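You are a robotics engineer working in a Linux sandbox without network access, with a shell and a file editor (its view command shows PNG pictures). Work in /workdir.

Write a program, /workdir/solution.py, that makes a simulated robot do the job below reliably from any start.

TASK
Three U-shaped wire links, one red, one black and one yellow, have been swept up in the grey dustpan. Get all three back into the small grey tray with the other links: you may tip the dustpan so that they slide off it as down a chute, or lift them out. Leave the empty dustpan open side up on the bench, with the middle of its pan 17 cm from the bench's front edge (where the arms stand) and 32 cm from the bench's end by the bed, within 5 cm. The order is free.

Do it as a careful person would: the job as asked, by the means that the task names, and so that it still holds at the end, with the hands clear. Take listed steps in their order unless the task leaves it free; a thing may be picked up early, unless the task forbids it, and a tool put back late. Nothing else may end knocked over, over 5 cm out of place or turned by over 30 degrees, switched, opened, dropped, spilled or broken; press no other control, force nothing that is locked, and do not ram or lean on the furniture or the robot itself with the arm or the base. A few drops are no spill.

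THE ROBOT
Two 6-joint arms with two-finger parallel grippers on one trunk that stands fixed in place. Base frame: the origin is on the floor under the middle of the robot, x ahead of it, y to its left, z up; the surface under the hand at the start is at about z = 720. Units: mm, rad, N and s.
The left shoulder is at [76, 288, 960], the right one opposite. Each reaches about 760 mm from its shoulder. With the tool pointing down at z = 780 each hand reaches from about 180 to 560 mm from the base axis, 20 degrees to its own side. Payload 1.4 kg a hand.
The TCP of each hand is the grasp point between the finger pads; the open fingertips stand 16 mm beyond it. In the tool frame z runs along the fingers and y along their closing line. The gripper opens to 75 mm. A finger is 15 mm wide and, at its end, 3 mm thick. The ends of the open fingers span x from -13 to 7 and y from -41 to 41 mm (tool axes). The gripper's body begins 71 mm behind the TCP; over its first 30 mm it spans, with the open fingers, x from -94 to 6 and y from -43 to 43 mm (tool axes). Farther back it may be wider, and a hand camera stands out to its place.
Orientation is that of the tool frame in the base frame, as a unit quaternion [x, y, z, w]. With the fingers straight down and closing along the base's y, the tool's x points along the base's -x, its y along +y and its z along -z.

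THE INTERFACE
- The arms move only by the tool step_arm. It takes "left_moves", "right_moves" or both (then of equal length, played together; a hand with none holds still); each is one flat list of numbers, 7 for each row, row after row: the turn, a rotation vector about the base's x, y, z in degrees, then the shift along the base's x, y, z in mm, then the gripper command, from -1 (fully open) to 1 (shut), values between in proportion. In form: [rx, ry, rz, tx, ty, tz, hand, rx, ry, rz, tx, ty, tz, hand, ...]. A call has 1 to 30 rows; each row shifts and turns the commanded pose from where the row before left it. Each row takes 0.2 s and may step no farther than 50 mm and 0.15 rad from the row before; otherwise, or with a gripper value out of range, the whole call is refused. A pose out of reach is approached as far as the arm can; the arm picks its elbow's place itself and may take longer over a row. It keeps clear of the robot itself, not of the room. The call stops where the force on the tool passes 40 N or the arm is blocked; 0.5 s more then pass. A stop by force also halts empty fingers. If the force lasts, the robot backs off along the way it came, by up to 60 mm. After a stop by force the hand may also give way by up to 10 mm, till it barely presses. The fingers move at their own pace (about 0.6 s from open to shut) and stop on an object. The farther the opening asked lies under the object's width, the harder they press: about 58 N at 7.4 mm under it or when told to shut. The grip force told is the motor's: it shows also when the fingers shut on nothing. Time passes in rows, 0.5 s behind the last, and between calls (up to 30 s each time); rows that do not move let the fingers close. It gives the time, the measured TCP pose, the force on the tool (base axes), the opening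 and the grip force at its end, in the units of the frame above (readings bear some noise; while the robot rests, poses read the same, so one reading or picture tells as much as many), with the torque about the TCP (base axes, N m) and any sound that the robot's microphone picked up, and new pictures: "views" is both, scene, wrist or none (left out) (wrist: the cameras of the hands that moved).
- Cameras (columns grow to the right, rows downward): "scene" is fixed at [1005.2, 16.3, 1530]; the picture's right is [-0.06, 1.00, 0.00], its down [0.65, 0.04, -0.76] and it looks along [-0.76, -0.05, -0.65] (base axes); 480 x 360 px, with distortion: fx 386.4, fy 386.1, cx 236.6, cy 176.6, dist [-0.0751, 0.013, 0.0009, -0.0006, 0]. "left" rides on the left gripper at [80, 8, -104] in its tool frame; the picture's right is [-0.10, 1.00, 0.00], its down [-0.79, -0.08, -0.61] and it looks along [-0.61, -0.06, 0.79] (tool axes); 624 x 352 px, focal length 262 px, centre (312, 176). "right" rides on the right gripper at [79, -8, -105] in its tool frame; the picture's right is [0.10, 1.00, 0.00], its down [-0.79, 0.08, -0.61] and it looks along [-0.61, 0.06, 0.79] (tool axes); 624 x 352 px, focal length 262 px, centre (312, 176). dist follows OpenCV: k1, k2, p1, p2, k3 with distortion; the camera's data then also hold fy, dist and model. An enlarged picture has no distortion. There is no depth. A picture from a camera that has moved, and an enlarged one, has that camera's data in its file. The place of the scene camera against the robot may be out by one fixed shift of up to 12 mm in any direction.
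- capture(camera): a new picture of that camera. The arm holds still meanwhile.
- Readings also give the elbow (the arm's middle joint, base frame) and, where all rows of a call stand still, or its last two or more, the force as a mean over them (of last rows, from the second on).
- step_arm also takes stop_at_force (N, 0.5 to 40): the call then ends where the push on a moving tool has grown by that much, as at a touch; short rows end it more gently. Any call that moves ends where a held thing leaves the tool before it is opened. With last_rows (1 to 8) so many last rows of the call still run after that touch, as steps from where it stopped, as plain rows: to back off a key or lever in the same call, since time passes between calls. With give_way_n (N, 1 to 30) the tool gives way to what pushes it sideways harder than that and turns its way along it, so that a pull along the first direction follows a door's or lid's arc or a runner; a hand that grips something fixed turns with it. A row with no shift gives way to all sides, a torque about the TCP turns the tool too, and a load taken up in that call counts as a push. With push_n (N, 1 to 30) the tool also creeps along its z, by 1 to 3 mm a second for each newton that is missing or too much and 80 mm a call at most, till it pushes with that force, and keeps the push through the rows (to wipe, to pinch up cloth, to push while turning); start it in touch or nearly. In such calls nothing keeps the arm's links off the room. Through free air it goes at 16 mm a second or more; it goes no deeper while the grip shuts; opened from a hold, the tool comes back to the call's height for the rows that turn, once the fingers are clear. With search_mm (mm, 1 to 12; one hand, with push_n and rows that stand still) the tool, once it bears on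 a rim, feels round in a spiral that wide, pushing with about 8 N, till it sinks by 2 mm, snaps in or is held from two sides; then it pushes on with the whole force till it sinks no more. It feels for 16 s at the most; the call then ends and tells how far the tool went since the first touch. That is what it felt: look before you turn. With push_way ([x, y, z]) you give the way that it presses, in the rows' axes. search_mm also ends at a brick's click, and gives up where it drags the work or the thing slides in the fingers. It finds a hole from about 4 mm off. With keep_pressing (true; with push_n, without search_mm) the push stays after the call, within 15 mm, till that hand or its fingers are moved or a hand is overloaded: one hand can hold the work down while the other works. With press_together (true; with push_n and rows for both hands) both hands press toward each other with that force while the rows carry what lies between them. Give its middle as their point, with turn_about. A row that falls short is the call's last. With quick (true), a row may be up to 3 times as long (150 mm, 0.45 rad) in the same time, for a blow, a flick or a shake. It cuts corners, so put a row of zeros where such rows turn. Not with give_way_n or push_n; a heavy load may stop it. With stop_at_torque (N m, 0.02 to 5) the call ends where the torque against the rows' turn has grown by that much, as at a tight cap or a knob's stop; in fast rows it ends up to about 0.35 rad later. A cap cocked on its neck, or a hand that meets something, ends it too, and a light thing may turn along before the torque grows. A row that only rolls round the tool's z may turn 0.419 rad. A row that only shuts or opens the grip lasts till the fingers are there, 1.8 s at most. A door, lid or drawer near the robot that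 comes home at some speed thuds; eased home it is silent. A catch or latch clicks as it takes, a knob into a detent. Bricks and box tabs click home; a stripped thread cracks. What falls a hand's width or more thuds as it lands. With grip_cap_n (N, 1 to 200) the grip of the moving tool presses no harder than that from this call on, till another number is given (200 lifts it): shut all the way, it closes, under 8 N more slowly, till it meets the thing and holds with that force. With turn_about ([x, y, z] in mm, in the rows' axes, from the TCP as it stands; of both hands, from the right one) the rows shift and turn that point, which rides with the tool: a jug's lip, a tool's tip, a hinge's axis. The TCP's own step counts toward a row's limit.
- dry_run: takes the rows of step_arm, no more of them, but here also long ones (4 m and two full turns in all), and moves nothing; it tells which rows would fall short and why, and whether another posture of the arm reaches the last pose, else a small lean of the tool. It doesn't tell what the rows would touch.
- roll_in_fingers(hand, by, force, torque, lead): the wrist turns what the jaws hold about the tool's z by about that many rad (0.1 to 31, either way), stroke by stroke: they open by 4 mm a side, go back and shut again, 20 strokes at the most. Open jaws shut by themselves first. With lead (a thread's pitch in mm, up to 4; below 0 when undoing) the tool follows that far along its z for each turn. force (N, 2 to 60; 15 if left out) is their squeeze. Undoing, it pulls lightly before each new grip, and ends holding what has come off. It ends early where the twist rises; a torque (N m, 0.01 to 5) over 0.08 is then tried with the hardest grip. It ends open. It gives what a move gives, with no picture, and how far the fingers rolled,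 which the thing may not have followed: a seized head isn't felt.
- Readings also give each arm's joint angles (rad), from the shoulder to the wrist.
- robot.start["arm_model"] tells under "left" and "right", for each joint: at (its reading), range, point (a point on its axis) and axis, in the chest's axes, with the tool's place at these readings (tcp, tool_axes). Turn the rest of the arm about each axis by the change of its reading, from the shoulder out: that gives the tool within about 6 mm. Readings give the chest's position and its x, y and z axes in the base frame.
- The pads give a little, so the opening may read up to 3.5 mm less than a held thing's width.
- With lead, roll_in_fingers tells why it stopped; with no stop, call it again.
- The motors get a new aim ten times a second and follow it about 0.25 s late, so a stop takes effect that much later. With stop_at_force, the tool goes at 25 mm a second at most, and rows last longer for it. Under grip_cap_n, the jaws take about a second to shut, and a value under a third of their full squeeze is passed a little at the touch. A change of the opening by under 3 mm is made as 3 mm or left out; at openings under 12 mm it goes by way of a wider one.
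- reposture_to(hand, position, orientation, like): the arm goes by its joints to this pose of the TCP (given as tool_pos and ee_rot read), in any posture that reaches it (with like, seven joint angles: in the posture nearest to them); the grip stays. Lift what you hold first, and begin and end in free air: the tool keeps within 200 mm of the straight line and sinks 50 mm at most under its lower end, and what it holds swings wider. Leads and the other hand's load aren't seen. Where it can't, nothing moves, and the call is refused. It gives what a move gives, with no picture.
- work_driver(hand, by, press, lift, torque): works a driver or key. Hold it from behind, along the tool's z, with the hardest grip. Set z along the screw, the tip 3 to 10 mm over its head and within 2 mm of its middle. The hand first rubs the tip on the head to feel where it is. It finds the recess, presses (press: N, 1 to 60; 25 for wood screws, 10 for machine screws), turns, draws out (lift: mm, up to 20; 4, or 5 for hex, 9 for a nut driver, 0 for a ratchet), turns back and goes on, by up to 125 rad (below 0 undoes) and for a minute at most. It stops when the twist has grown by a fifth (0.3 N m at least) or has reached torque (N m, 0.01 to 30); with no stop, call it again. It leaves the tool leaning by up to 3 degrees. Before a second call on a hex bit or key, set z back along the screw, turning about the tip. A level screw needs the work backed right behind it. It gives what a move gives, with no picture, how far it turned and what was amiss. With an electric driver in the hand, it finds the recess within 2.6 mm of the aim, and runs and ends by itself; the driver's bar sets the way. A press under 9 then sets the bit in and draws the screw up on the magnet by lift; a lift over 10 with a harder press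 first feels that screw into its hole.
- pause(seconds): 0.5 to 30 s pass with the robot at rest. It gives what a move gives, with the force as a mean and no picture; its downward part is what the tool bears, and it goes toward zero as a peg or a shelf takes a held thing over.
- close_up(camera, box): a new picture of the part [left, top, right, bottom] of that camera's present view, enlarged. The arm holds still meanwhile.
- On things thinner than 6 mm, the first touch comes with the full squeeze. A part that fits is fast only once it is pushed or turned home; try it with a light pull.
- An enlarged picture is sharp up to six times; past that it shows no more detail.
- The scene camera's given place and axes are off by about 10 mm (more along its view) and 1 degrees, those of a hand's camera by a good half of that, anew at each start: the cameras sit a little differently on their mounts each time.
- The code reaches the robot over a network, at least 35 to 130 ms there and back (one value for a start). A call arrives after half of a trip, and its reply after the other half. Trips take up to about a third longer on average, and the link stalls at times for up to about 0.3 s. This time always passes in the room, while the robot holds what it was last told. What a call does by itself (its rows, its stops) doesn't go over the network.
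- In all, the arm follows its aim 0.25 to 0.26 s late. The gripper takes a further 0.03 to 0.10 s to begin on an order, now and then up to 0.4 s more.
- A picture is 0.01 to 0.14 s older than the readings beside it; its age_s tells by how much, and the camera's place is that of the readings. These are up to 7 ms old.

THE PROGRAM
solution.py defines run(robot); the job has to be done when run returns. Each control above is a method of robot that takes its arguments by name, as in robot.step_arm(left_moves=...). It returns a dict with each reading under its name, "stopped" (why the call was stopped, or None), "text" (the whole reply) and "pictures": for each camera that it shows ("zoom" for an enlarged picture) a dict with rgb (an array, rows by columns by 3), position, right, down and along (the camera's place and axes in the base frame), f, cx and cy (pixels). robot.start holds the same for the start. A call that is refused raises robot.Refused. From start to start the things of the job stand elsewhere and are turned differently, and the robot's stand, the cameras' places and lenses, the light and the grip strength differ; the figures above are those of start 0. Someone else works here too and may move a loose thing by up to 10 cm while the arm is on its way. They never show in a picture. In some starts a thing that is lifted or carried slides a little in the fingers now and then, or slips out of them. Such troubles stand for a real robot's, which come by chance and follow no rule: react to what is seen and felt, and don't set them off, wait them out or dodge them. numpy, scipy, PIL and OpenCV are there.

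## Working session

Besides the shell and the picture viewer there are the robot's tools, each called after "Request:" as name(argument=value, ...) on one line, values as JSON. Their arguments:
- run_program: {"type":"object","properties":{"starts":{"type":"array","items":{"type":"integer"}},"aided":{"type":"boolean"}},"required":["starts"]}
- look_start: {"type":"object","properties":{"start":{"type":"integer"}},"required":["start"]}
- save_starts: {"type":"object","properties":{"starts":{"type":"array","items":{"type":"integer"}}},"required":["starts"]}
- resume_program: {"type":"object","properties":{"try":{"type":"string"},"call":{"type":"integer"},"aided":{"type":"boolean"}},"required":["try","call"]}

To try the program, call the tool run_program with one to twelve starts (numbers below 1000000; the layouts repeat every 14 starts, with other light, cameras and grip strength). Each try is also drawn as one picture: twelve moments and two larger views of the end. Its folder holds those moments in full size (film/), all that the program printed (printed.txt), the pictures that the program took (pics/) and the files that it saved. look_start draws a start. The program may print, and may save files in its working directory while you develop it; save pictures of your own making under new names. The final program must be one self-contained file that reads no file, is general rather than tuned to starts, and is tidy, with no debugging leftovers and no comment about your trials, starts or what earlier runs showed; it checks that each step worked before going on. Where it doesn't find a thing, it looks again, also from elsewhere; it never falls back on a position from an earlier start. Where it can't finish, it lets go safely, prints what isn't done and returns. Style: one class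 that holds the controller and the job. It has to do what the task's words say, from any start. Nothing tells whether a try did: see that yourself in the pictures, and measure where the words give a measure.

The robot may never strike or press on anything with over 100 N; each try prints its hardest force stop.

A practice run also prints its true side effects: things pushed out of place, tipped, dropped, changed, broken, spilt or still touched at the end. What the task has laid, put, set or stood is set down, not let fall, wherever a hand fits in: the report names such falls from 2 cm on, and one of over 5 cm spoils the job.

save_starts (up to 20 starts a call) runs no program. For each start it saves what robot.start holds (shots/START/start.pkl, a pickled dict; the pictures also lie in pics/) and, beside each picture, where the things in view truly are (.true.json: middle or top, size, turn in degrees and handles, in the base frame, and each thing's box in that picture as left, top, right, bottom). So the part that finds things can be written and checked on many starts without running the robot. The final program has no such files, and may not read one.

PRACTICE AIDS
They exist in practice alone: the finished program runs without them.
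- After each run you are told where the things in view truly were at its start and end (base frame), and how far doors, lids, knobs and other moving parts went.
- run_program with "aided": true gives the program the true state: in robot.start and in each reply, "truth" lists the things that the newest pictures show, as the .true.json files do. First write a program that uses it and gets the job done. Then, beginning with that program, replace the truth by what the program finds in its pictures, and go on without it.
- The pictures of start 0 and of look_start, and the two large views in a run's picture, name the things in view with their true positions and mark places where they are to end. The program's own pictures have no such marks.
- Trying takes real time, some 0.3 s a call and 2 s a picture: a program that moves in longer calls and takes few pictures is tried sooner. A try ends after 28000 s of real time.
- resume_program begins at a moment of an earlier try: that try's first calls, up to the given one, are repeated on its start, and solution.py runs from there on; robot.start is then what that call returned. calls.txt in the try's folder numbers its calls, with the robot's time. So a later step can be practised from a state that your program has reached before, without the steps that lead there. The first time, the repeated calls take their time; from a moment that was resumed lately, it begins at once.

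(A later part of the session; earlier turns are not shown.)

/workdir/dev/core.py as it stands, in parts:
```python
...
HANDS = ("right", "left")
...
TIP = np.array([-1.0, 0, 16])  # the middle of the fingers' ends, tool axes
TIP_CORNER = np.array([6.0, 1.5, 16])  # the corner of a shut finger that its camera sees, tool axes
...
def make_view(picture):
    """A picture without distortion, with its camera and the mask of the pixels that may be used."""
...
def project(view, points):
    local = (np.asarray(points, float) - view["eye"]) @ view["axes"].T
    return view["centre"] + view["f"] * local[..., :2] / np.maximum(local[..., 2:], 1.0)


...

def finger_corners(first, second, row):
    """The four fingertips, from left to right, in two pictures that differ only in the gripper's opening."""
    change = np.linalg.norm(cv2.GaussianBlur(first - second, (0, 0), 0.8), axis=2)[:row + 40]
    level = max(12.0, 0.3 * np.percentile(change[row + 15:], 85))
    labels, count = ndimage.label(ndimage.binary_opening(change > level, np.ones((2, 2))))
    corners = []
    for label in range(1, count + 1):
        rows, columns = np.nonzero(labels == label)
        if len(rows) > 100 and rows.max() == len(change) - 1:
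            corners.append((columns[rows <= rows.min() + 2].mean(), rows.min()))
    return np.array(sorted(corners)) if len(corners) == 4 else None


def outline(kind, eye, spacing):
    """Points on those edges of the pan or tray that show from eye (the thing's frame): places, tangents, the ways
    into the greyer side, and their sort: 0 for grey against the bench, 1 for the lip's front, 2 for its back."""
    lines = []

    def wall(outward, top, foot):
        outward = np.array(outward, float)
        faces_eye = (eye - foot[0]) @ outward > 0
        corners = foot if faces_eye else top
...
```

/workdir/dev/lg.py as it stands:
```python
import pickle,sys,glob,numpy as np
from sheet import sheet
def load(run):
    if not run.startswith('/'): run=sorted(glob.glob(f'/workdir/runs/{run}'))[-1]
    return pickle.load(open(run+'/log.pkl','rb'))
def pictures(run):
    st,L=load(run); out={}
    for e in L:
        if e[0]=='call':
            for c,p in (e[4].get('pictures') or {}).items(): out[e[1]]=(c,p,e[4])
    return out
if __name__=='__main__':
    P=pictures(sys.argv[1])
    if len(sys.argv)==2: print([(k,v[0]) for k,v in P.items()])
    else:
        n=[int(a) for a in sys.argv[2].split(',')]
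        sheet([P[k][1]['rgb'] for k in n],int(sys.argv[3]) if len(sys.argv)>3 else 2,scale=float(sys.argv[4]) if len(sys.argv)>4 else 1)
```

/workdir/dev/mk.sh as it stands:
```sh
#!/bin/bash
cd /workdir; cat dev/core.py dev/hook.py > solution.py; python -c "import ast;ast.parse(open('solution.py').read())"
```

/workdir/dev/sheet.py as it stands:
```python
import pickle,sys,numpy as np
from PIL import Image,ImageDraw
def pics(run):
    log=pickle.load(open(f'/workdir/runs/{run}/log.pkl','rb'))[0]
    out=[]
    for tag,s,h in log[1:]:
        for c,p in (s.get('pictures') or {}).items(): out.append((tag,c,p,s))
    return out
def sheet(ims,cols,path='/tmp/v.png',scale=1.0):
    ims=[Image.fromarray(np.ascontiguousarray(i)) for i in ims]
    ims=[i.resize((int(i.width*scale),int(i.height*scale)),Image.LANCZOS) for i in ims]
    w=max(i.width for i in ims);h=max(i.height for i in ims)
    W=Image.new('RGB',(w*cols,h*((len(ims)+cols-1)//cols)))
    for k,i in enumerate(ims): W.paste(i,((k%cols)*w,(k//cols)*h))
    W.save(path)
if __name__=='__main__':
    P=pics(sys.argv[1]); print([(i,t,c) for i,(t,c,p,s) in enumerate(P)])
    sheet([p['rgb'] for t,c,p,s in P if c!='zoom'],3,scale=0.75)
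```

View /tmp/v.png

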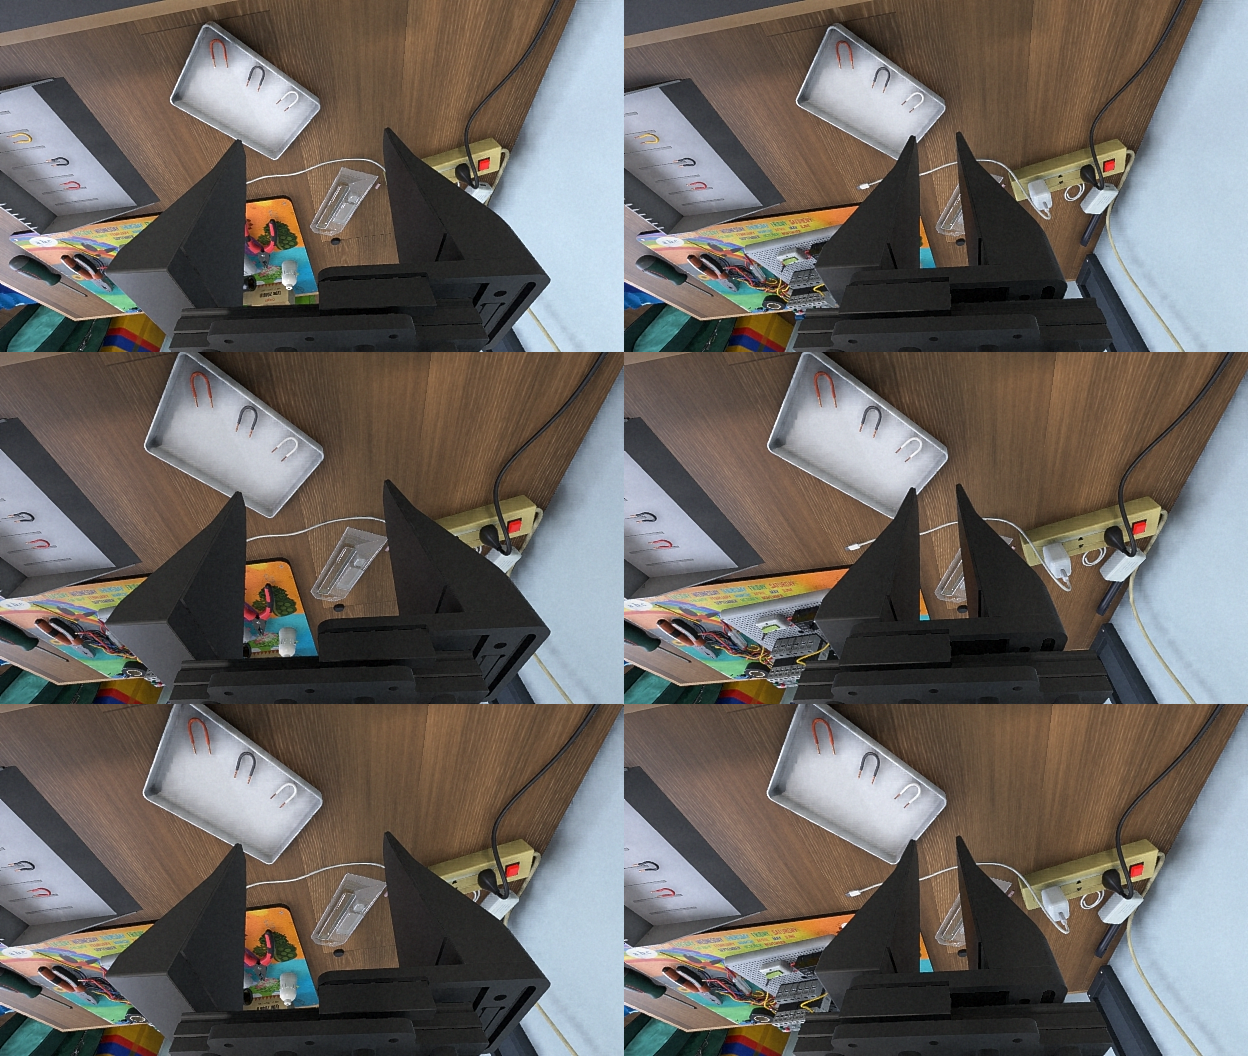

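```bash
cd /workdir/dev; cat > t6.py <<'EOF'
from core import *
from lg import *
np.set_printoptions(suppress=True,linewidth=200,precision=1)
def cal(pa,pb,ra,rb,hand):
    views=[make_view(pa),make_view(pb)]; gaps=[ra[hand+'_finger_gap'],rb[hand+'_finger_gap']]
    tcp=np.array(rb[hand+'_tool_pos']);turn=Rotation.from_quat(rb[hand+'_ee_rot']).as_matrix(); tip=tcp+turn@TIP
    corners = np.array([(TIP_CORNER + [0, gaps[i] / 2, 0]) * [1, s, 1] for i, s in ((0, -1), (1, -1), (1, 1), (0, 1))])
    def pixels(mount): return project(views[1], tip + (corners - TIP - mount) @ turn.T).ravel()
    seen = finger_corners(views[0]["rgb"], views[1]["rgb"], int(pixels(0)[1::2].mean()) + 8)
    if seen is None: print('none',pixels(0)); return
    mount=np.zeros(3)
    for _ in range(5):
        slopes = np.array([pixels(mount + nudge) - pixels(mount) for nudge in np.eye(3)]).T
        mount += np.linalg.lstsq(slopes, seen.ravel() - pixels(mount), rcond=None)[0]
    print(seen.ravel(),mount,seen.ravel()-pixels(mount),gaps)
P=pictures(sys.argv[1])
ks=list(P)
for a,b in zip(ks,ks[1:]):
    if P[a][0]==P[b][0] and P[a][0] in HANDS and b==a+2 and P[a][2][P[a][0]+'_finger_gap']>70:
        print(a,P[a][0],end=' '); cal(P[a][1],P[b][1],P[a][2],P[b][2],P[a][0])
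EOF
python t6.py 006_start0; python lg.py 006_start0 97,99,105,120,122,130,150,189 2
```

```text
7 left none [241.3 153.2 290.1 149.2 334.6 145.6 385.6 141.4]
12 left none [241.2 153.4 290.  149.3 334.6 145.6 385.5 141.3]
17 left none [241.7 152.7 290.4 148.7 334.9 145.  385.8 140.9]
22 left none [241.9 152.8 290.7 148.8 334.7 145.1 385.7 140.9]
27 left none [241.6 153.2 290.2 149.1 335.1 145.4 385.9 141.2]
34 left none [242.1 153.2 290.6 149.2 335.1 145.5 385.7 141.3]
39 left none [241.2 152.8 290.  148.7 334.6 145.  385.6 140.7]
44 left [  1.8 133.  174.2  69.  382.7 128.  587.9   0. ] [ 5.4e+14  2.4e+15 -8.8e+15] [-226.7  125.8  -54.2   61.8  154.2  120.8  359.4   -7.2] [74.8, 23.8]
49 left none [241.4 152.8 287.5 149.  336.9 144.9 385.  141. ]
54 left none [242.3 152.6 288.1 148.9 337.6 144.8 385.5 140.9]
61 left none [242.  152.8 288.  149.  337.5 144.8 385.7 140.8]
66 left none [241.8 153.2 290.6 149.1 335.1 145.4 386.  141.2]
71 left none [241.8 152.9 289.5 149.  336.3 145.1 386.  141.1]
76 left none [241.6 153.3 290.4 149.3 334.9 145.6 385.8 141.3]
81 left none [241.7 153.1 290.5 149.1 334.5 145.5 385.4 141.4]
88 left none [241.9 153.4 290.7 149.4 335.2 145.7 386.2 141.4]
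93 left [237.7 138.  288.1 135.  334.3 131.  387.3 127. ] [-8.7 -0.  -0.4] [-0.  -1.1 -0.1  0.2 -0.   0.2  0.1  0.7] [75.1, 21.1]
116 right [232.5 147.  288.9 152.  338.3 156.  391.2 160. ] [-3.6 -0.2 13.4] [-0.1 -0.2  0.   0.2  0.4  0.2 -0.3 -0.2] [75.1, 21.1]
```

View /tmp/v.png

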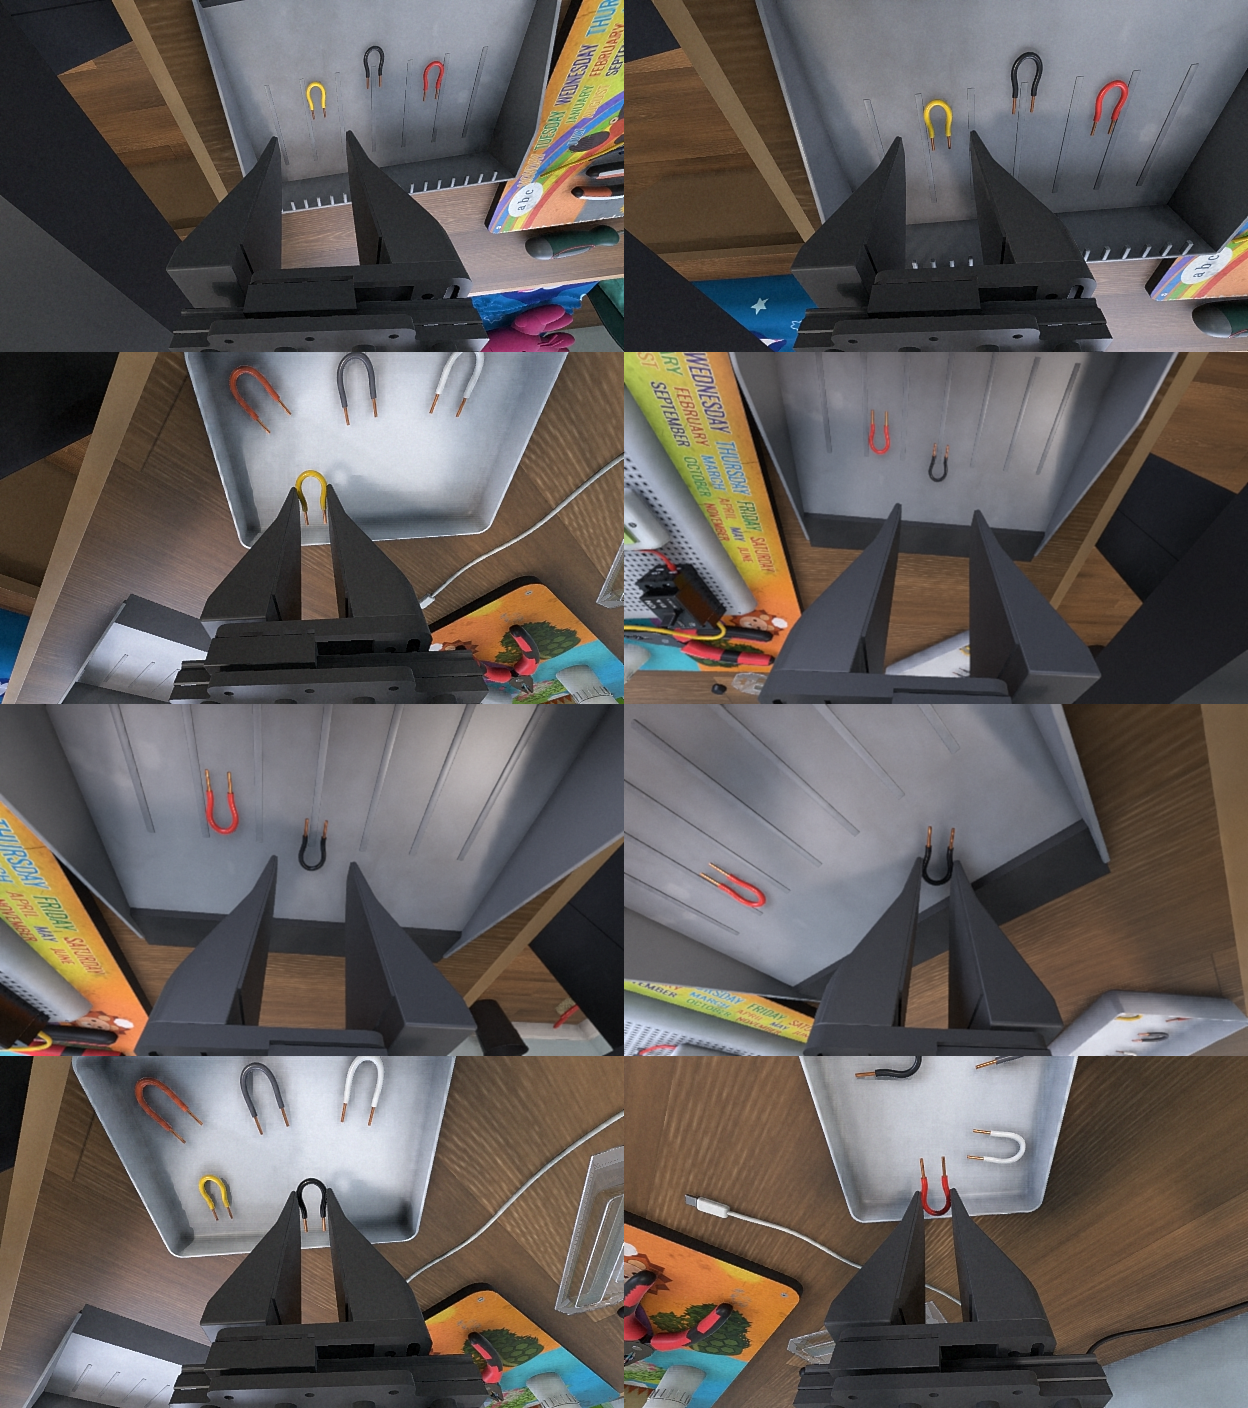

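```bash
cd /workdir/dev; cat > t7.py <<'EOF'
from core import *
from lg import *
P=pictures('006_start0')
ims=[]
for a in (7,12,44,93,116):
    first,second=(make_view(P[k][1])['rgb'] for k in (a,a+2)); row=155
    change = np.linalg.norm(cv2.GaussianBlur(first - second, (0, 0), 0.8), axis=2)[:row + 40]
    level = max(12.0, 0.3 * np.percentile(change[row + 15:], 85))
    print(level)
    ims+= [np.dstack([np.clip(change*3,0,255).astype(np.uint8)]*3), np.dstack([(ndimage.binary_opening(change > level, np.ones((2, 2)))*255).astype(np.uint8)]*3)]
sheet(ims,2)
EOF
python t7.py
```

```text
34.161037
30.170612
28.35167
32.086823
22.939648
```

View /tmp/v.png

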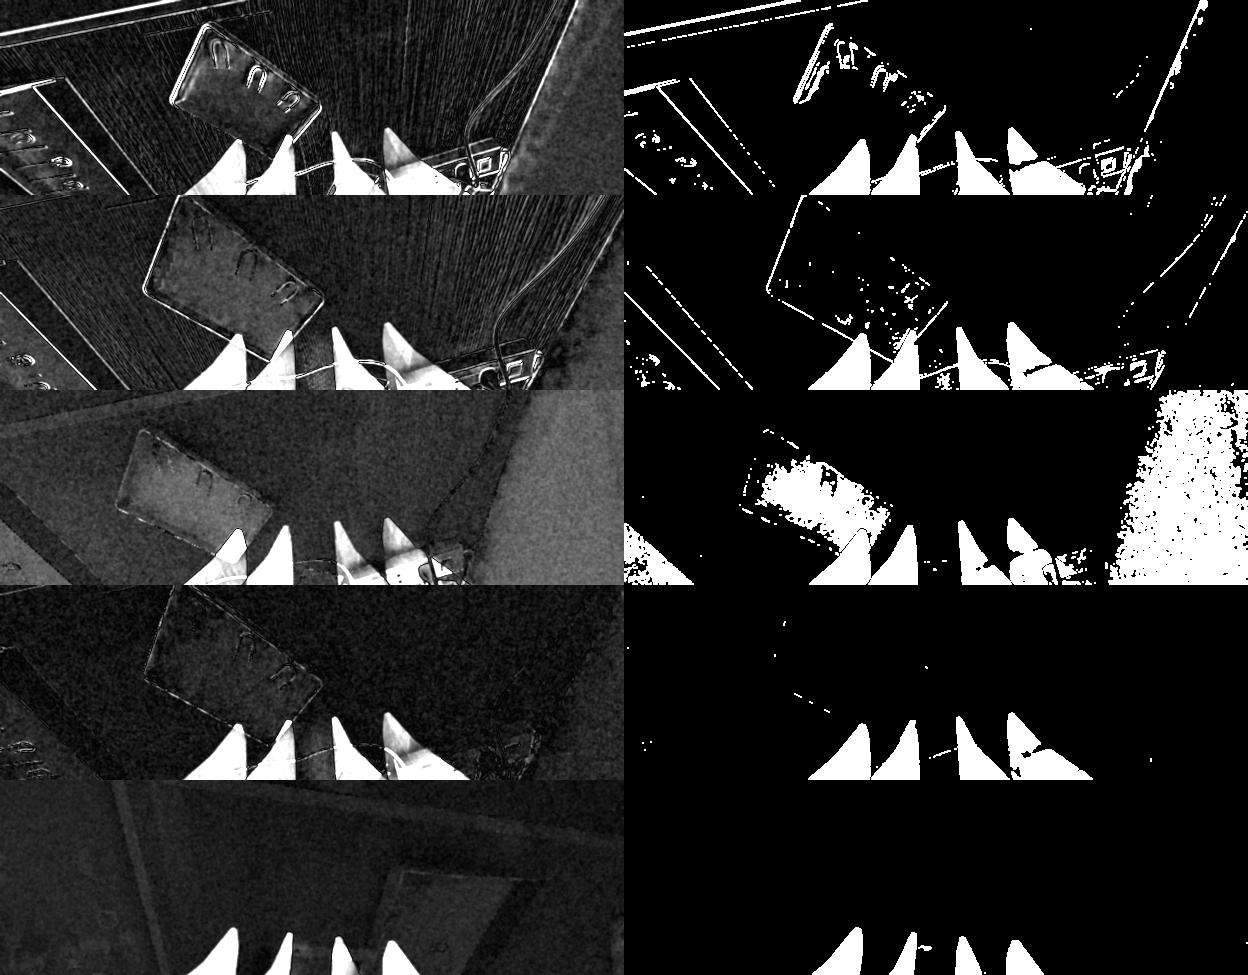

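```bash
cd /workdir/dev; python - <<'EOF'
s=open('core.py').read()
a=s.index('def finger_corners'); b=s.index('def outline')
s=s[:a]+'''def finger_corners(first, second, expected):
    """The two fingertips of the first picture, near the expected pixels. In the second the fingers stand elsewhere."""
    top, bottom = int(expected[:, 1].min()) - 45, int(expected[:, 1].max()) + 45
    dark, clear = (np.log(cv2.GaussianBlur(rgb[top:bottom, :, 0], (0, 0), 0.7) + 10) for rgb in (first, second))
    shade = ndimage.minimum_filter(clear, 3) - dark - np.median(clear - dark) > 0.17
    solid = ndimage.binary_dilation(ndimage.binary_opening(shade, np.ones((4, 4))), mask=shade, iterations=2)
    labels, corners = ndimage.label(solid)[0], []
    for column, row in (expected - [0, top]).astype(int):
        near = labels[row - 25:row + 40, column - 25:column + 25]
        if not near.any():
            return None
        rows, columns = np.nonzero(labels == np.bincount(near[near > 0]).argmax())
        corners.append((columns[rows <= rows.min() + 2].mean(), rows.min() + top))
    return corners


'''+s[b:]
s=s.replace('''            seen = finger_corners(views[0]["rgb"], views[1]["rgb"], int(pixels(0)[1::2].mean()) + 8)
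            if seen is None:
                continue
            mount = np.zeros(3)
''','''            seen = [finger_corners(views[i]["rgb"], views[1 - i]["rgb"], pixels(0).reshape(2, 2, 2)[i]) for i in (0, 1)]
            if None in seen:
                continue
            seen, mount = np.array(seen), np.zeros(3)
''').replace('''            corners = np.array([(TIP_CORNER + [0, gaps[i] / 2, 0]) * [1, s, 1]
                                for i, s in ((0, -1), (1, -1), (1, 1), (0, 1))])
''','''            corners = np.array([(TIP_CORNER + [0, gap / 2, 0]) * [1, s, 1] for gap in gaps for s in (-1, 1)])
''')
open('core.py','w').write(s)
s=open('t6.py').read()
s=s.replace("corners = np.array([(TIP_CORNER + [0, gaps[i] / 2, 0]) * [1, s, 1] for i, s in ((0, -1), (1, -1), (1, 1), (0, 1))])","corners = np.array([(TIP_CORNER + [0, gap / 2, 0]) * [1, s, 1] for gap in gaps for s in (-1, 1)])")
s=s.replace('''seen = finger_corners(views[0]["rgb"], views[1]["rgb"], int(pixels(0)[1::2].mean()) + 8)
    if seen is None: print('none',pixels(0)); return''','''seen = [finger_corners(views[i]["rgb"], views[1 - i]["rgb"], pixels(0).reshape(2, 2, 2)[i]) for i in (0, 1)]
    if None in seen: print('none',seen); return
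    seen=np.array(seen)''')
open('t6.py','w').write(s)
EOF
python t6.py 006_start0
```

```text
7 left [237.7 139.  387.4 127.  288.1 135.  334.3 131. ] [-8.6 -0.3 -0.2] [ 0.1 -0.3  0.1  0.4 -0.1 -0.  -0.1 -0.1] [75.1, 21.1]
12 left [237.6 139.  387.4 127.  288.  135.  334.6 131. ] [-8.6 -0.3 -0.2] [ 0.  -0.5  0.   0.6 -0.2 -0.1  0.2 -0. ] [75.1, 21.1]
17 left [237.6 139.  387.4 127.  288.1 135.  334.5 131. ] [-8.5 -0.1  0.2] [ 0.  -0.3  0.   0.4 -0.1 -0.   0.1 -0.1] [75.1, 21.1]
22 left [237.7 139.  387.5 127.  288.2 135.  334.1 131. ] [-8.7 -0.1  0.4] [ 0.1 -0.4  0.2  0.5 -0.2 -0.  -0.1 -0.1] [74.8, 20.8]
27 left [237.6 139.  387.3 127.  287.9 135.  335.1 132. ] [-8.5 -0.1 -0. ] [-0.  -0.6 -0.1  0.2 -0.2 -0.3  0.4  0.7] [75.1, 21.3]
34 left [237.6 139.  387.5 127.  288.1 135.  334.8 132. ] [-8.9 -0.1  0.7] [-0.  -0.6 -0.   0.2 -0.2 -0.3  0.2  0.7] [74.8, 21.1]
39 left [237.7 139.  387.3 127.  287.9 135.  334.5 131. ] [-8.3 -0.3 -0.1] [ 0.1 -0.4  0.   0.5 -0.3 -0.1  0.2 -0.1] [75.1, 21.1]
44 left [237.7 139.  386.8 127.  285.3 135.  337.  131. ] [-8.7  0.   0.3] [ 0.  -0.4 -0.   0.5 -0.2 -0.3  0.2  0.2] [74.8, 23.8]
49 left [237.7 139.  387.3 127.  285.5 135.  337.  131. ] [-8.7 -0.4  0.4] [ 0.  -0.3  0.1  0.4 -0.1 -0.3 -0.1  0.2] [74.8, 23.8]
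54 left [237.9 139.  387.  127.  285.4 135.  337.1 131. ] [-8.7  0.   0.4] [ 0.  -0.3  0.   0.4 -0.1 -0.2  0.   0.1] [74.5, 23.8]
61 left [237.9 139.  387.2 127.  285.4 135.  336.9 131. ] [-8.5 -0.   0.2] [ 0.1 -0.4  0.1  0.5 -0.2 -0.3 -0.1  0.2] [74.8, 23.8]
66 left [237.7 139.  387.5 127.  287.7 135.  334.5 131. ] [-8.7 -0.   0.1] [ 0.2 -0.4  0.1  0.5 -0.4 -0.1  0.1 -0.1] [75.1, 21.1]
71 left [237.6 139.  387.4 127.  286.6 135.  335.8 131. ] [-8.6  0.   0.2] [ 0.1 -0.3  0.   0.4 -0.3 -0.1  0.1  0. ] [75.1, 22.4]
76 left [237.7 139.  387.3 127.  288.1 135.  334.3 131. ] [-8.6 -0.1 -0.2] [ 0.  -0.4  0.1  0.5 -0.1 -0.  -0.1 -0.1] [75.1, 21.1]
81 left [237.7 139.  387.2 127.  288.1 135.  334.5 131. ] [-8.8 -0.2  0.3] [ 0.1 -0.3 -0.1  0.4 -0.3  0.   0.3 -0.1] [74.8, 20.8]
88 left [237.7 139.  387.5 127.  288.1 135.  334.5 132. ] [-8.7  0.   0. ] [ 0.1 -0.7  0.1  0.3 -0.2 -0.3  0.   0.7] [75.1, 21.1]
93 left [237.7 139.  387.4 127.  287.5 135.  334.5 131. ] [-8.8 -0.   0.1] [ 0.3 -0.4  0.1  0.5 -0.6 -0.   0.2 -0.1] [75.1, 21.1]
116 right [232.5 147.  391.5 160.  288.9 152.  338.4 156. ] [-3.7 -0.3 13.6] [-0.1 -0.2 -0.2 -0.2 -0.   0.2  0.4  0.2] [75.1, 21.1]
```

```bash
cd /workdir; dev/mk.sh; ls -la runs/006_start0 | head -20; head -5 runs/006_start0/calls.txt | cut -c1-200
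```

```text
total 144352
drwxr-xr-x  4 agent agent      4096 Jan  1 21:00 .
drwxr-xr-x 13 agent agent      4096 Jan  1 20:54 ..
-rw-r--r--  1 agent agent      4318 Jan  1  1970 calls.txt
drwxr-xr-x  2 agent agent      4096 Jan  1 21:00 film
-rw-r--r--  1 agent agent   1493746 Jan  1  1970 film.png
-rw-r--r--  1 agent agent 146197030 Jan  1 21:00 log.pkl
-rw-r--r--  1 agent agent     31755 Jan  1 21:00 out.txt
drwxr-xr-x  2 agent agent      4096 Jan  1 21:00 pics
-rw-r--r--  1 agent agent       271 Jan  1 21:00 printed.txt
-rw-r--r--  1 agent agent     55044 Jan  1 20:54 solution.py
1 2.6 s step_arm
2 5.8 s step_arm
3 5.8 s capture
4 7.6 s close_up
5 8.1 s close_up
```

Request:
run_program(starts=[1,2,3,4,5,6])

```text
start 1: the program ran to its end; ended at 218 s after 109 calls; force stops 0; side effects: none; picture: runs/007_start1/film.png
truly, at the start (base frame, mm): narrow red wire link middle [400.0, -124.0, 725.0], turned -90.0 degrees; grey link tray middle [316.0, 126.0, 731.0], turned -117.0 degrees; narrow black wire link middle [350.0, -104.0, 725.0], turned -90.0 degrees; narrow yellow wire link middle [300.0, -124.0, 725.0], turned -90.0 degrees; dustpan middle [350.0, -168.0, 752.0], turned 90.0 degrees; bench front top [300.0, 0.0, 720.0], turned -90.0 degrees; wide orange wire link middle [261.0, 88.0, 725.0], turned 8.0 degrees; wide grey wire link middle [284.0, 135.0, 725.0], turned -15.0 degrees; wide white wire link middle [308.0, 182.0, 725.0], turned -38.0 degrees; 8 cm straight yellow wire middle [570.0, -235.0, 732.0]; large cross-head screwdriver middle [671.0, -384.0, 733.0], turned 2.0 degrees; 8 cm gently bent dark blue wire middle [614.0, -231.0, 731.0]; charging cable plug middle [458.0, 161.0, 723.0], turned -78.0 degrees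; combination pliers middle [662.0, -280.0, 737.0], turned -7.0 degrees; combination pliers handle middle [655.0, -265.0, 737.0], turned to 0.0 degrees (shut 0.0, open 32.0); 7 cm J-shaped black wire middle [648.0, -213.0, 735.0]
truly, at the end (base frame, mm): narrow red wire link middle [343.0, 148.0, 725.0], turned -134.0 degrees; grey link tray middle [321.0, 134.0, 731.0], turned -117.0 degrees; narrow black wire link middle [333.0, 100.0, 725.0], turned -28.0 degrees; narrow yellow wire link middle [328.0, 63.0, 725.0], turned 158.0 degrees; dustpan middle [336.0, -293.0, 752.0], turned 91.0 degrees; bench front top [300.0, 0.0, 720.0], turned -90.0 degrees; wide white wire link middle [312.0, 188.0, 725.0], turned -38.0 degrees; wide grey wire link middle [288.0, 142.0, 725.0], turned -15.0 degrees; white charging cable middle [451.0, 349.0, 749.0]; wide orange wire link middle [266.0, 94.0, 725.0], turned 8.0 degrees; white charger middle [490.0, 469.0, 771.0], turned -77.0 degrees; charging cable plug middle [458.0, 161.0, 723.0], turned -78.0 degrees; black lamp cord middle [296.0, 601.0, 738.0]; power strip middle [478.0, 522.0, 735.0], turned -77.0 degrees; empty blister pack middle [553.0, 342.0, 725.0], turned -28.0 degrees; 8 cm straight yellow wire middle [570.0, -235.0, 732.0]
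truly, parts that move: combination pliers handle turns from 0 (shut) to 32 (open) degrees: 0 at the start, 0 to 0 on the way, 0 at the end; breaker lever turns from -22 (shut) to 22 (open) degrees: -22 at the start, -22 to -22 on the way, -22 at the end; green rocker switch turns from -8 (shut) to 8 (open) degrees: -8 at the start, -8 to -8 on the way, -8 at the end; long-nose pliers handle turns from 0 (shut) to 32 (open) degrees: 4 at the start, 4 to 4 on the way, 4 at the end
Done: the three links lie in the tray and the dustpan stands in its place.
 calls 109 time 216.2

start 2: the program ran to its end; ended at 242 s after 122 calls; force stops 0; side effects: none; picture: runs/007_start2/film.png
truly, at the start (base frame, mm): narrow red wire link middle [400.0, -74.0, 725.0], turned -90.0 degrees; grey link tray middle [275.0, 255.0, 731.0], turned 120.0 degrees; narrow black wire link middle [350.0, -54.0, 725.0], turned -90.0 degrees; narrow yellow wire link middle [300.0, -74.0, 725.0], turned -90.0 degrees; dustpan middle [350.0, -118.0, 752.0], turned 90.0 degrees; bench front top [300.0, 50.0, 720.0], turned -90.0 degrees; wide white wire link middle [326.0, 231.0, 725.0], turned -161.0 degrees; charging cable plug middle [458.0, 211.0, 723.0], turned -78.0 degrees; wide grey wire link middle [300.0, 277.0, 725.0], turned -138.0 degrees; breaker lever middle [588.0, 101.0, 779.0], turned to -22.0 degrees (shut -22.0, open 22.0); yellow feed lead middle [626.0, 113.0, 780.0]; white charging cable middle [451.0, 399.0, 749.0]; long-nose pliers middle [630.0, 198.0, 737.0], turned -8.0 degrees; green rocker switch middle [600.0, 9.0, 765.0], turned to -8.0 degrees (shut -8.0, open 8.0); long-nose pliers handle middle [623.0, 229.0, 737.0], turned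 to 4.0 degrees (shut 0.0, open 32.0); empty blister pack middle [553.0, 392.0, 725.0], turned -28.0 degrees
truly, at the end (base frame, mm): narrow red wire link middle [239.0, 248.0, 727.0], turned 2.0 degrees; grey link tray middle [279.0, 258.0, 731.0], turned 120.0 degrees; narrow black wire link middle [260.0, 250.0, 725.0], turned -58.0 degrees; narrow yellow wire link middle [279.0, 203.0, 725.0], turned 29.0 degrees; dustpan middle [336.0, -248.0, 752.0], turned 90.0 degrees; bench front top [300.0, 50.0, 720.0], turned -90.0 degrees; wide orange wire link middle [276.0, 324.0, 725.0], turned -115.0 degrees; wide grey wire link middle [303.0, 279.0, 725.0], turned -138.0 degrees; wide white wire link middle [329.0, 234.0, 725.0], turned -161.0 degrees; white charging cable middle [451.0, 399.0, 749.0]; charging cable plug middle [458.0, 211.0, 723.0], turned -78.0 degrees; white charger middle [490.0, 519.0, 771.0], turned -77.0 degrees; black lamp cord middle [296.0, 651.0, 738.0]; empty blister pack middle [553.0, 392.0, 725.0], turned -28.0 degrees; power strip middle [478.0, 572.0, 735.0], turned -77.0 degrees; black plug middle [471.0, 601.0, 759.0], turned -77.0 degrees
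truly, parts that move: breaker lever turns from -22 (shut) to 22 (open) degrees: -22 at the start, -22 to -22 on the way, -22 at the end; green rocker switch turns from -8 (shut) to 8 (open) degrees: -8 at the start, -8 to -8 on the way, -8 at the end; long-nose pliers handle turns from 0 (shut) to 32 (open) degrees: 4 at the start, 4 to 4 on the way, 4 at the end; combination pliers handle turns from 0 (shut) to 32 (open) degrees: 0 at the start, 0 to 0 on the way, 0 at the end; power strip switch turns from -10 (shut) to 10 (open) degrees: 10 at the start, 10 to 10 on the way, 10 at the end
   !! 21 stopped in row 4 (left hand): the held thing left the tool; the commanded pose is now the measured one []
Setback: the left hand stopped short: stopped in row 4 (left hand): the held thing left the tool; the commanded pose is now the measured one.
   !! 83 stopped in row 7 (left hand): the held thing left the tool; the commanded pose is now the measured one []
Setback: the red link has slipped out of the left hand.
   !! 99 stopped in row 30 (left hand): the held thing left the tool; the commanded pose is now the measured one []
Setback: the red link has slipped out of the left hand.
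Done: the three links lie in the tray and the dustpan stands in its place.
 calls 122 time 240.7

start 3: the program ran to its end; ended at 106 s after 60 calls; force stops 0; side effects: black link is still touched; picture: runs/007_start3/film.png
truly, at the start (base frame, mm): narrow red wire link middle [400.0, -73.0, 725.0], turned -90.0 degrees; grey link tray middle [256.0, 209.0, 731.0], turned 18.0 degrees; narrow black wire link middle [350.0, -54.0, 725.0], turned -90.0 degrees; narrow yellow wire link middle [300.0, -73.0, 725.0], turned -90.0 degrees; dustpan middle [350.0, -118.0, 752.0], turned 90.0 degrees; bench front top [300.0, 50.0, 720.0], turned -90.0 degrees; wide grey wire link middle [272.0, 180.0, 725.0], turned 120.0 degrees; wide orange wire link middle [322.0, 198.0, 725.0], turned 143.0 degrees; wide white wire link middle [222.0, 164.0, 725.0], turned 97.0 degrees; charging cable plug middle [458.0, 212.0, 723.0], turned -78.0 degrees; breaker lever middle [588.0, 101.0, 779.0], turned to -22.0 degrees (shut -22.0, open 22.0); green rocker switch middle [600.0, 9.0, 765.0], turned to -8.0 degrees (shut -8.0, open 8.0); yellow feed lead middle [626.0, 114.0, 780.0]; red switch lead middle [608.0, 38.0, 752.0]; 8 cm straight yellow wire middle [570.0, -185.0, 732.0]; long-nose pliers middle [630.0, 198.0, 737.0], turned -8.0 degrees
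truly, at the end (base frame, mm): narrow red wire link middle [400.0, -73.0, 725.0], turned -90.0 degrees; grey link tray middle [256.0, 207.0, 731.0], turned 18.0 degrees; narrow yellow wire link middle [267.0, 230.0, 725.0], turned 2.0 degrees; dustpan middle [350.0, -118.0, 752.0], turned 90.0 degrees; bench front top [300.0, 50.0, 720.0], turned -90.0 degrees; wide grey wire link middle [272.0, 178.0, 725.0], turned 120.0 degrees; wide white wire link middle [222.0, 162.0, 725.0], turned 97.0 degrees; wide orange wire link middle [322.0, 196.0, 725.0], turned 143.0 degrees; charging cable plug middle [458.0, 212.0, 723.0], turned -78.0 degrees; white charging cable middle [451.0, 399.0, 749.0]; empty blister pack middle [552.0, 392.0, 725.0], turned -28.0 degrees; breaker lever middle [588.0, 101.0, 779.0], turned to -22.0 degrees (shut -22.0, open 22.0); long-nose pliers middle [630.0, 198.0, 737.0], turned -8.0 degrees; long-nose pliers handle middle [623.0, 229.0, 737.0], turned to 4.0 degrees (shut 0.0, open 32.0); white charger middle [490.0, 519.0, 771.0], turned -77.0 degrees; yellow feed lead middle [626.0, 114.0, 780.0]
truly, parts that move: breaker lever turns from -22 (shut) to 22 (open) degrees: -22 at the start, -22 to -22 on the way, -22 at the end; green rocker switch turns from -8 (shut) to 8 (open) degrees: -8 at the start, -8 to -8 on the way, -8 at the end; long-nose pliers handle turns from 0 (shut) to 32 (open) degrees: 4 at the start, 4 to 4 on the way, 4 at the end
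["left hand out of reach, approached as far as the arm can: row 1 (row 1: the arm would meet the robot's body; short by 8.0 mm and 0.017 rad)"]
Setback: the left hand stopped short: out of reach.
   !! 58 None ["left hand out of reach, approached as far as the arm can: row 1 (row 1: the arm would meet the robot's body; short by 8.0 mm and 0.017 rad)"]
Setback: the left hand stopped short: out of reach.
   !! 59 None ["left hand out of reach, approached as far as the arm can: row 1 (row 1: the arm would meet the robot's body; short by 8.0 mm and 0.017 rad)"]
Setback: the left hand stopped short: out of reach.
   !! 60 None ["left hand out of reach, approached as far as the arm can: row 1 (row 1: the arm would meet the robot's body; short by 8.0 mm and 0.017 rad)"]
Setback: the left hand stopped short: out of reach.
Not done: the red link isn't in the tray; the dustpan isn't in its place.
 calls 60 time 105.9

start 4: the program ran to its end; ended at 58 s after 37 calls; force stops 0; side effects: yellow link is still touched; picture: runs/007_start4/film.png
truly, at the start (base frame, mm): narrow red wire link middle [400.0, -124.0, 725.0], turned -90.0 degrees; grey link tray middle [280.0, 215.0, 731.0], turned 51.0 degrees; narrow black wire link middle [350.0, -104.0, 725.0], turned -90.0 degrees; narrow yellow wire link middle [300.0, -124.0, 725.0], turned -90.0 degrees; dustpan middle [350.0, -168.0, 752.0], turned 90.0 degrees; bench front top [300.0, 0.0, 720.0], turned -90.0 degrees; wide white wire link middle [276.0, 159.0, 725.0], turned 130.0 degrees; wide grey wire link middle [309.0, 199.0, 725.0], turned 153.0 degrees; 8 cm straight yellow wire middle [570.0, -235.0, 732.0]; wide orange wire link middle [342.0, 240.0, 725.0], turned 176.0 degrees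; charging cable plug middle [458.0, 161.0, 723.0], turned -78.0 degrees; 8 cm gently bent dark blue wire middle [614.0, -231.0, 731.0]; large cross-head screwdriver middle [671.0, -384.0, 733.0], turned 2.0 degrees; breaker lever middle [588.0, 51.0, 779.0], turned to -22.0 degrees (shut -22.0, open 22.0); 7 cm J-shaped black wire middle [648.0, -213.0, 735.0]; combination pliers middle [662.0, -280.0, 737.0], turned -7.0 degrees
truly, at the end (base frame, mm): narrow red wire link middle [401.0, -124.0, 725.0], turned -90.0 degrees; grey link tray middle [280.0, 215.0, 731.0], turned 51.0 degrees; narrow black wire link middle [351.0, -104.0, 725.0], turned -90.0 degrees; narrow yellow wire link middle [229.0, 189.0, 745.0], turned 151.0 degrees; dustpan middle [351.0, -168.0, 752.0], turned 90.0 degrees; bench front top [300.0, 0.0, 720.0], turned -90.0 degrees; wide white wire link middle [276.0, 159.0, 725.0], turned 130.0 degrees; wide grey wire link middle [309.0, 199.0, 725.0], turned 153.0 degrees; wide orange wire link middle [342.0, 240.0, 725.0], turned 176.0 degrees; charging cable plug middle [458.0, 161.0, 723.0], turned -78.0 degrees; white charging cable middle [451.0, 349.0, 749.0]; empty blister pack middle [553.0, 342.0, 725.0], turned -28.0 degrees; white charger middle [490.0, 469.0, 771.0], turned -77.0 degrees; black lamp cord middle [296.0, 601.0, 738.0]; breaker lever middle [588.0, 51.0, 779.0], turned to -22.0 degrees (shut -22.0, open 22.0); long-nose pliers middle [630.0, 148.0, 737.0], turned -8.0 degrees
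truly, parts that move: breaker lever turns from -22 (shut) to 22 (open) degrees: -22 at the start, -22 to -22 on the way, -22 at the end; green rocker switch turns from -8 (shut) to 8 (open) degrees: -8 at the start, -8 to -8 on the way, -8 at the end
s the arm can: row 1 (row 1: the arm would meet the robot's body; short by 11.0 mm and 0.017 rad)"]
Setback: the right hand stopped short: out of reach.
   !! 35 None ["right hand out of reach, approached as far as the arm can: row 1 (row 1: the arm would meet the robot's body; short by 12.0 mm and 0.017 rad)"]
Setback: the right hand stopped short: out of reach.
   !! 36 None ["right hand out of reach, approached as far as the arm can: row 1 (row 1: the arm would meet the robot's body; short by 12.0 mm and 0.017 rad)"]
Setback: the right hand stopped short: out of reach.
   !! 37 None ["right hand out of reach, approached as far as the arm can: row 1 (row 1: the arm would meet the robot's body; short by 12.0 mm and 0.017 rad)"]
Setback: the right hand stopped short: out of reach.
Not done: the black link isn't in the tray; the red link isn't in the tray; the dustpan isn't in its place.
 calls 37 time 58.3

start 5: the program ran to its end; ended at 581 s after 320 calls; force stops 0; side effects: red link is still touched; picture: runs/007_start5/film.png
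truly, at the start (base frame, mm): narrow red wire link middle [400.0, -74.0, 725.0], turned -90.0 degrees; grey link tray middle [350.0, 225.0, 731.0], turned -96.0 degrees; narrow black wire link middle [350.0, -54.0, 725.0], turned -90.0 degrees; narrow yellow wire link middle [300.0, -74.0, 725.0], turned -90.0 degrees; dustpan middle [350.0, -118.0, 752.0], turned 90.0 degrees; bench front top [300.0, 50.0, 720.0], turned -90.0 degrees; wide orange wire link middle [313.0, 170.0, 725.0], turned 29.0 degrees; wide grey wire link middle [317.0, 222.0, 725.0], turned 6.0 degrees; wide white wire link middle [323.0, 274.0, 725.0], turned -17.0 degrees; charging cable plug middle [458.0, 211.0, 723.0], turned -78.0 degrees; breaker lever middle [588.0, 101.0, 779.0], turned to -22.0 degrees (shut -22.0, open 22.0); 8 cm straight yellow wire middle [570.0, -185.0, 732.0]; yellow feed lead middle [626.0, 113.0, 780.0]; green rocker switch middle [600.0, 9.0, 765.0], turned to -8.0 degrees (shut -8.0, open 8.0); white charging cable middle [451.0, 399.0, 749.0]; 8 cm gently bent dark blue wire middle [614.0, -181.0, 731.0]
truly, at the end (base frame, mm): narrow red wire link middle [351.0, -64.0, 735.0], turned -167.0 degrees; grey link tray middle [354.0, 223.0, 731.0], turned -97.0 degrees; narrow black wire link middle [373.0, 252.0, 725.0], turned 59.0 degrees; narrow yellow wire link middle [367.0, 183.0, 725.0], turned -75.0 degrees; dustpan middle [358.0, -121.0, 752.0], turned 90.0 degrees; bench front top [300.0, 50.0, 720.0], turned -90.0 degrees; wide orange wire link middle [316.0, 168.0, 725.0], turned 28.0 degrees; 8 cm straight yellow wire middle [570.0, -185.0, 732.0]; green rocker switch middle [600.0, 9.0, 765.0], turned to -8.0 degrees (shut -8.0,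 open 8.0); 8 cm gently bent dark blue wire middle [614.0, -181.0, 731.0]; breaker lever middle [588.0, 101.0, 779.0], turned to -22.0 degrees (shut -22.0, open 22.0); wide grey wire link middle [321.0, 220.0, 725.0], turned 5.0 degrees; charging cable plug middle [458.0, 211.0, 723.0], turned -78.0 degrees; 7 cm J-shaped black wire middle [648.0, -163.0, 735.0]; wiring practice board middle [656.0, 33.0, 776.0], turned -83.0 degrees; yellow feed lead middle [626.0, 113.0, 780.0]
truly, parts that move: breaker lever turns from -22 (shut) to 22 (open) degrees: -22 at the start, -22 to -22 on the way, -22 at the end; green rocker switch turns from -8 (shut) to 8 (open) degrees: -8 at the start, -8 to -8 on the way, -8 at the end; long-nose pliers handle turns from 0 (shut) to 32 (open) degrees: 4 at the start, 4 to 4 on the way, 4 at the end
Setback: the pan isn't where it was seen.
Not done: the red link isn't in the tray; the dustpan isn't in its place.
 calls 320 time 581.0

start 6: the program ran to its end; ended at 54 s after 34 calls; force stops 0; side effects: yellow link is still touched; picture: runs/007_start6/film.png
truly, at the start (base frame, mm): narrow red wire link middle [350.0, -73.0, 725.0], turned -90.0 degrees; grey link tray middle [289.0, 128.0, 731.0], turned 1.0 degrees; narrow black wire link middle [300.0, -54.0, 725.0], turned -90.0 degrees; narrow yellow wire link middle [250.0, -73.0, 725.0], turned -90.0 degrees; dustpan middle [300.0, -118.0, 752.0], turned 90.0 degrees; bench front top [250.0, 50.0, 720.0], turned -90.0 degrees; wide white wire link middle [243.0, 95.0, 725.0], turned 80.0 degrees; wide grey wire link middle [296.0, 96.0, 725.0], turned 103.0 degrees; wide orange wire link middle [348.0, 97.0, 725.0], turned 126.0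 degrees; 8 cm straight yellow wire middle [520.0, -185.0, 732.0]; large cross-head screwdriver middle [622.0, -334.0, 733.0], turned 2.0 degrees; 8 cm gently bent dark blue wire middle [564.0, -181.0, 731.0]; combination pliers middle [612.0, -230.0, 737.0], turned -7.0 degrees; combination pliers handle middle [605.0, -215.0, 737.0], turned to 0.0 degrees (shut 0.0, open 32.0); 11 cm hooked dark blue wire middle [608.0, -186.0, 734.0]; 7 cm J-shaped black wire middle [598.0, -163.0, 735.0]
truly, at the end (base frame, mm): narrow red wire link middle [350.0, -74.0, 725.0], turned -90.0 degrees; grey link tray middle [289.0, 128.0, 731.0], turned 1.0 degrees; narrow black wire link middle [300.0, -54.0, 725.0], turned -90.0 degrees; narrow yellow wire link middle [254.0, 147.0, 737.0], turned 0.0 degrees; dustpan middle [300.0, -118.0, 752.0], turned 90.0 degrees; bench front top [250.0, 50.0, 720.0], turned -90.0 degrees; wide white wire link middle [243.0, 95.0, 725.0], turned 80.0 degrees; wide grey wire link middle [296.0, 96.0, 725.0], turned 103.0 degrees; wide orange wire link middle [348.0, 97.0, 725.0], turned 126.0 degrees; charging cable plug middle [408.0, 212.0, 723.0], turned -78.0 degrees; breaker lever middle [538.0, 101.0, 779.0], turned to -22.0 degrees (shut -22.0, open 22.0); white charging cable middle [401.0, 399.0, 749.0]; long-nose pliers middle [580.0, 198.0, 737.0], turned -8.0 degrees; red switch lead middle [558.0, 38.0, 752.0]; yellow feed lead middle [576.0, 114.0, 780.0]; green rocker switch middle [550.0, 9.0, 765.0], turned to -8.0 degrees (shut -8.0, open 8.0)
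truly, parts that move: combination pliers handle turns from 0 (shut) to 32 (open) degrees: 0 at the start, 0 to 0 on the way, 0 at the end; breaker lever turns from -22 (shut) to 22 (open) degrees: -22 at the start, -22 to -22 on the way, -22 at the end; green rocker switch turns from -8 (shut) to 8 (open) degrees: -8 at the start, -8 to -8 on the way, -8 at the end
approached as far as the arm can: row 1 (row 1: the arm would meet the robot's body; short by 5.0 mm and 0.0 rad)"]
Setback: the left hand stopped short: out of reach.
   !! 32 None ["left hand out of reach, approached as far as the arm can: row 1 (row 1: the arm would meet the robot's body; short by 5.0 mm and 0.0 rad)"]
Setback: the left hand stopped short: out of reach.
   !! 33 None ["left hand out of reach, approached as far as the arm can: row 1 (row 1: the arm would meet the robot's body; short by 5.0 mm and 0.0 rad)"]
Setback: the left hand stopped short: out of reach.
   !! 34 None ["left hand out of reach, approached as far as the arm can: row 1 (row 1: the arm would meet the robot's body; short by 5.0 mm and 0.0 rad)"]
Setback: the left hand stopped short: out of reach.
Not done: the black link isn't in the tray; the red link isn't in the tray; the dustpan isn't in its place.
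 calls 34 time 53.5
```

```bash
cd /workdir; df -h . | tail -1; du -sh runs; for s in 3 4 6; do echo "== $s"; grep -n -m1 -B7 -A3 "meet the robot" runs/007_start$s/out.txt | cut -c1-260; done
```

```text
/dev/vda        252G  2.3G   79G   3% /
916M	runs
== 3
89- move(left, [267.1 219.1 737.5], 0.26) -> None err [ 0.3 -1.   2.3] F [-2.7  0.5  3.3] gap 15.2 t 90.1 #44
90-  fit tray {pose: [267.0 219.1 0.304], change: [-0.000 0.000 -0.055], share: 1.00, merit: 56.00, spread: [2.103 0.727 0.005 0.009 0.007 0.380]}
91- locate(left, tray) -> (<view>, True) shift [12.8 13.8 1.818] twist [ 0.3 -0.   1.9] #45
92- move(left, [227.3 225.4 737.5], 0.26) -> None err [ 0.4 -0.7  2. ] F [2.  1.3 0.6] gap 15.2 t 93.0 #46
93-  fit tray None
94-  fit tray None
95- locate(left, tray) -> (<view>, False) shift [12.8 13.8 1.818] twist [ 0.3 -0.   1.9] #47
96:   !! 48 None ["left hand out of reach, approached as far as the arm can: row 3 (row 3: the arm would meet the robot's body; short by 5.0 mm and 0.0 rad)"]
97-Setback: the left hand stopped short: out of reach.
98-   !! 49 None ["left hand out of reach, approached as far as the arm can: row 1 (row 1: the arm would meet the robot's body; short by 8.0 mm and 0.017 rad)"]
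99-Setback: the left hand stopped short: out of reach.
== 4
35-pick(right, yellow) -> None #18
36-> put(right, yellow, tray) #18
37- move(right, [296.4 -140.5 756.0]) -> None err [1.8 2.2 1.2] F [ 1.2  1.2 -2.6] gap 15.1 t 36.2 #19
38- move(right, [226.8 168.0 756.0], 5.76) -> None err [0.7 1.1 2.6] F [ 1.2  2.5 -0.1] gap 15.1 t 45.1 #21
39-  fit tray {pose: [272.1 195.7 0.905], change: [0.003 0.001 -6.624], share: 0.99, merit: 75.85, spread: [0.322 0.539 0.005 0.011 0.013 1.664]}
40- locate(right, tray) -> (<view>, True) shift [-4.947 -28.9 -2.944] twist [-0.   2.1 -1.2] #22
41- move(right, [226.8 168.0 751.8], 5.76, 15.00) -> None err [-1.1 -0.8  1.1] F [-3.6 -7.   1.2] gap 15.1 t 47.2 #23
42:   !! 24 None ["right hand out of reach, approached as far as the arm can: row 3 (row 3: the arm would meet the robot's body; short by 7.0 mm and 0.0 rad)"]
43-Setback: the right hand stopped short: out of reach.
44-   !! 25 None ["right hand out of reach, approached as far as the arm can: row 1 (row 1: the arm would meet the robot's body; short by 12.0 mm and 0.017 rad)"]
45-Setback: the right hand stopped short: out of reach.
== 6
33-pick(left, yellow) -> None #16
34-> put(left, yellow, tray) #16
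35- move(left, [222.9 -90.3 756.0]) -> None err [ 1.5 -2.6  0.3] F [ 1.7 -2.3 -1.6] gap 15.3 t 35.2 #17
36- move(left, [219.6 126.5 756.0], 0.00) -> None err [-0.8  0.3  0. ] F [ 0.4 -2.6 -1.1] gap 15.3 t 40.1 #18
37-  fit tray {pose: [270.7 111.5 0.022], change: [0.013 0.010 -1.265], share: 1.00, merit: 59.82, spread: [0.583 0.995 0.009 0.032 0.018 1.481]}
38- locate(left, tray) -> (<view>, True) shift [-31.7 -17.2 0.285] twist [ 1.5 -1.6  0.7] #19
39- move(left, [219.6 126.5 754.9], 0.00, 15.00) -> None err [ 1.8 -1.5 -0.5] F [-2.9  0.4  1.6] gap 15.3 t 42.2 #20
40:   !! 21 None ["left hand out of reach, approached as far as the arm can: row 4 (row 4: the arm would meet the robot's body; short by 4.0 mm and 0.0 rad)"]
41-Setback: the left hand stopped short: out of reach.
42-   !! 22 None ["left hand out of reach, approached as far as the arm can: row 1 (row 1: the arm would meet the robot's body; short by 6.0 mm and 0.0 rad)"]
43-Setback: the left hand stopped short: out of reach.
```

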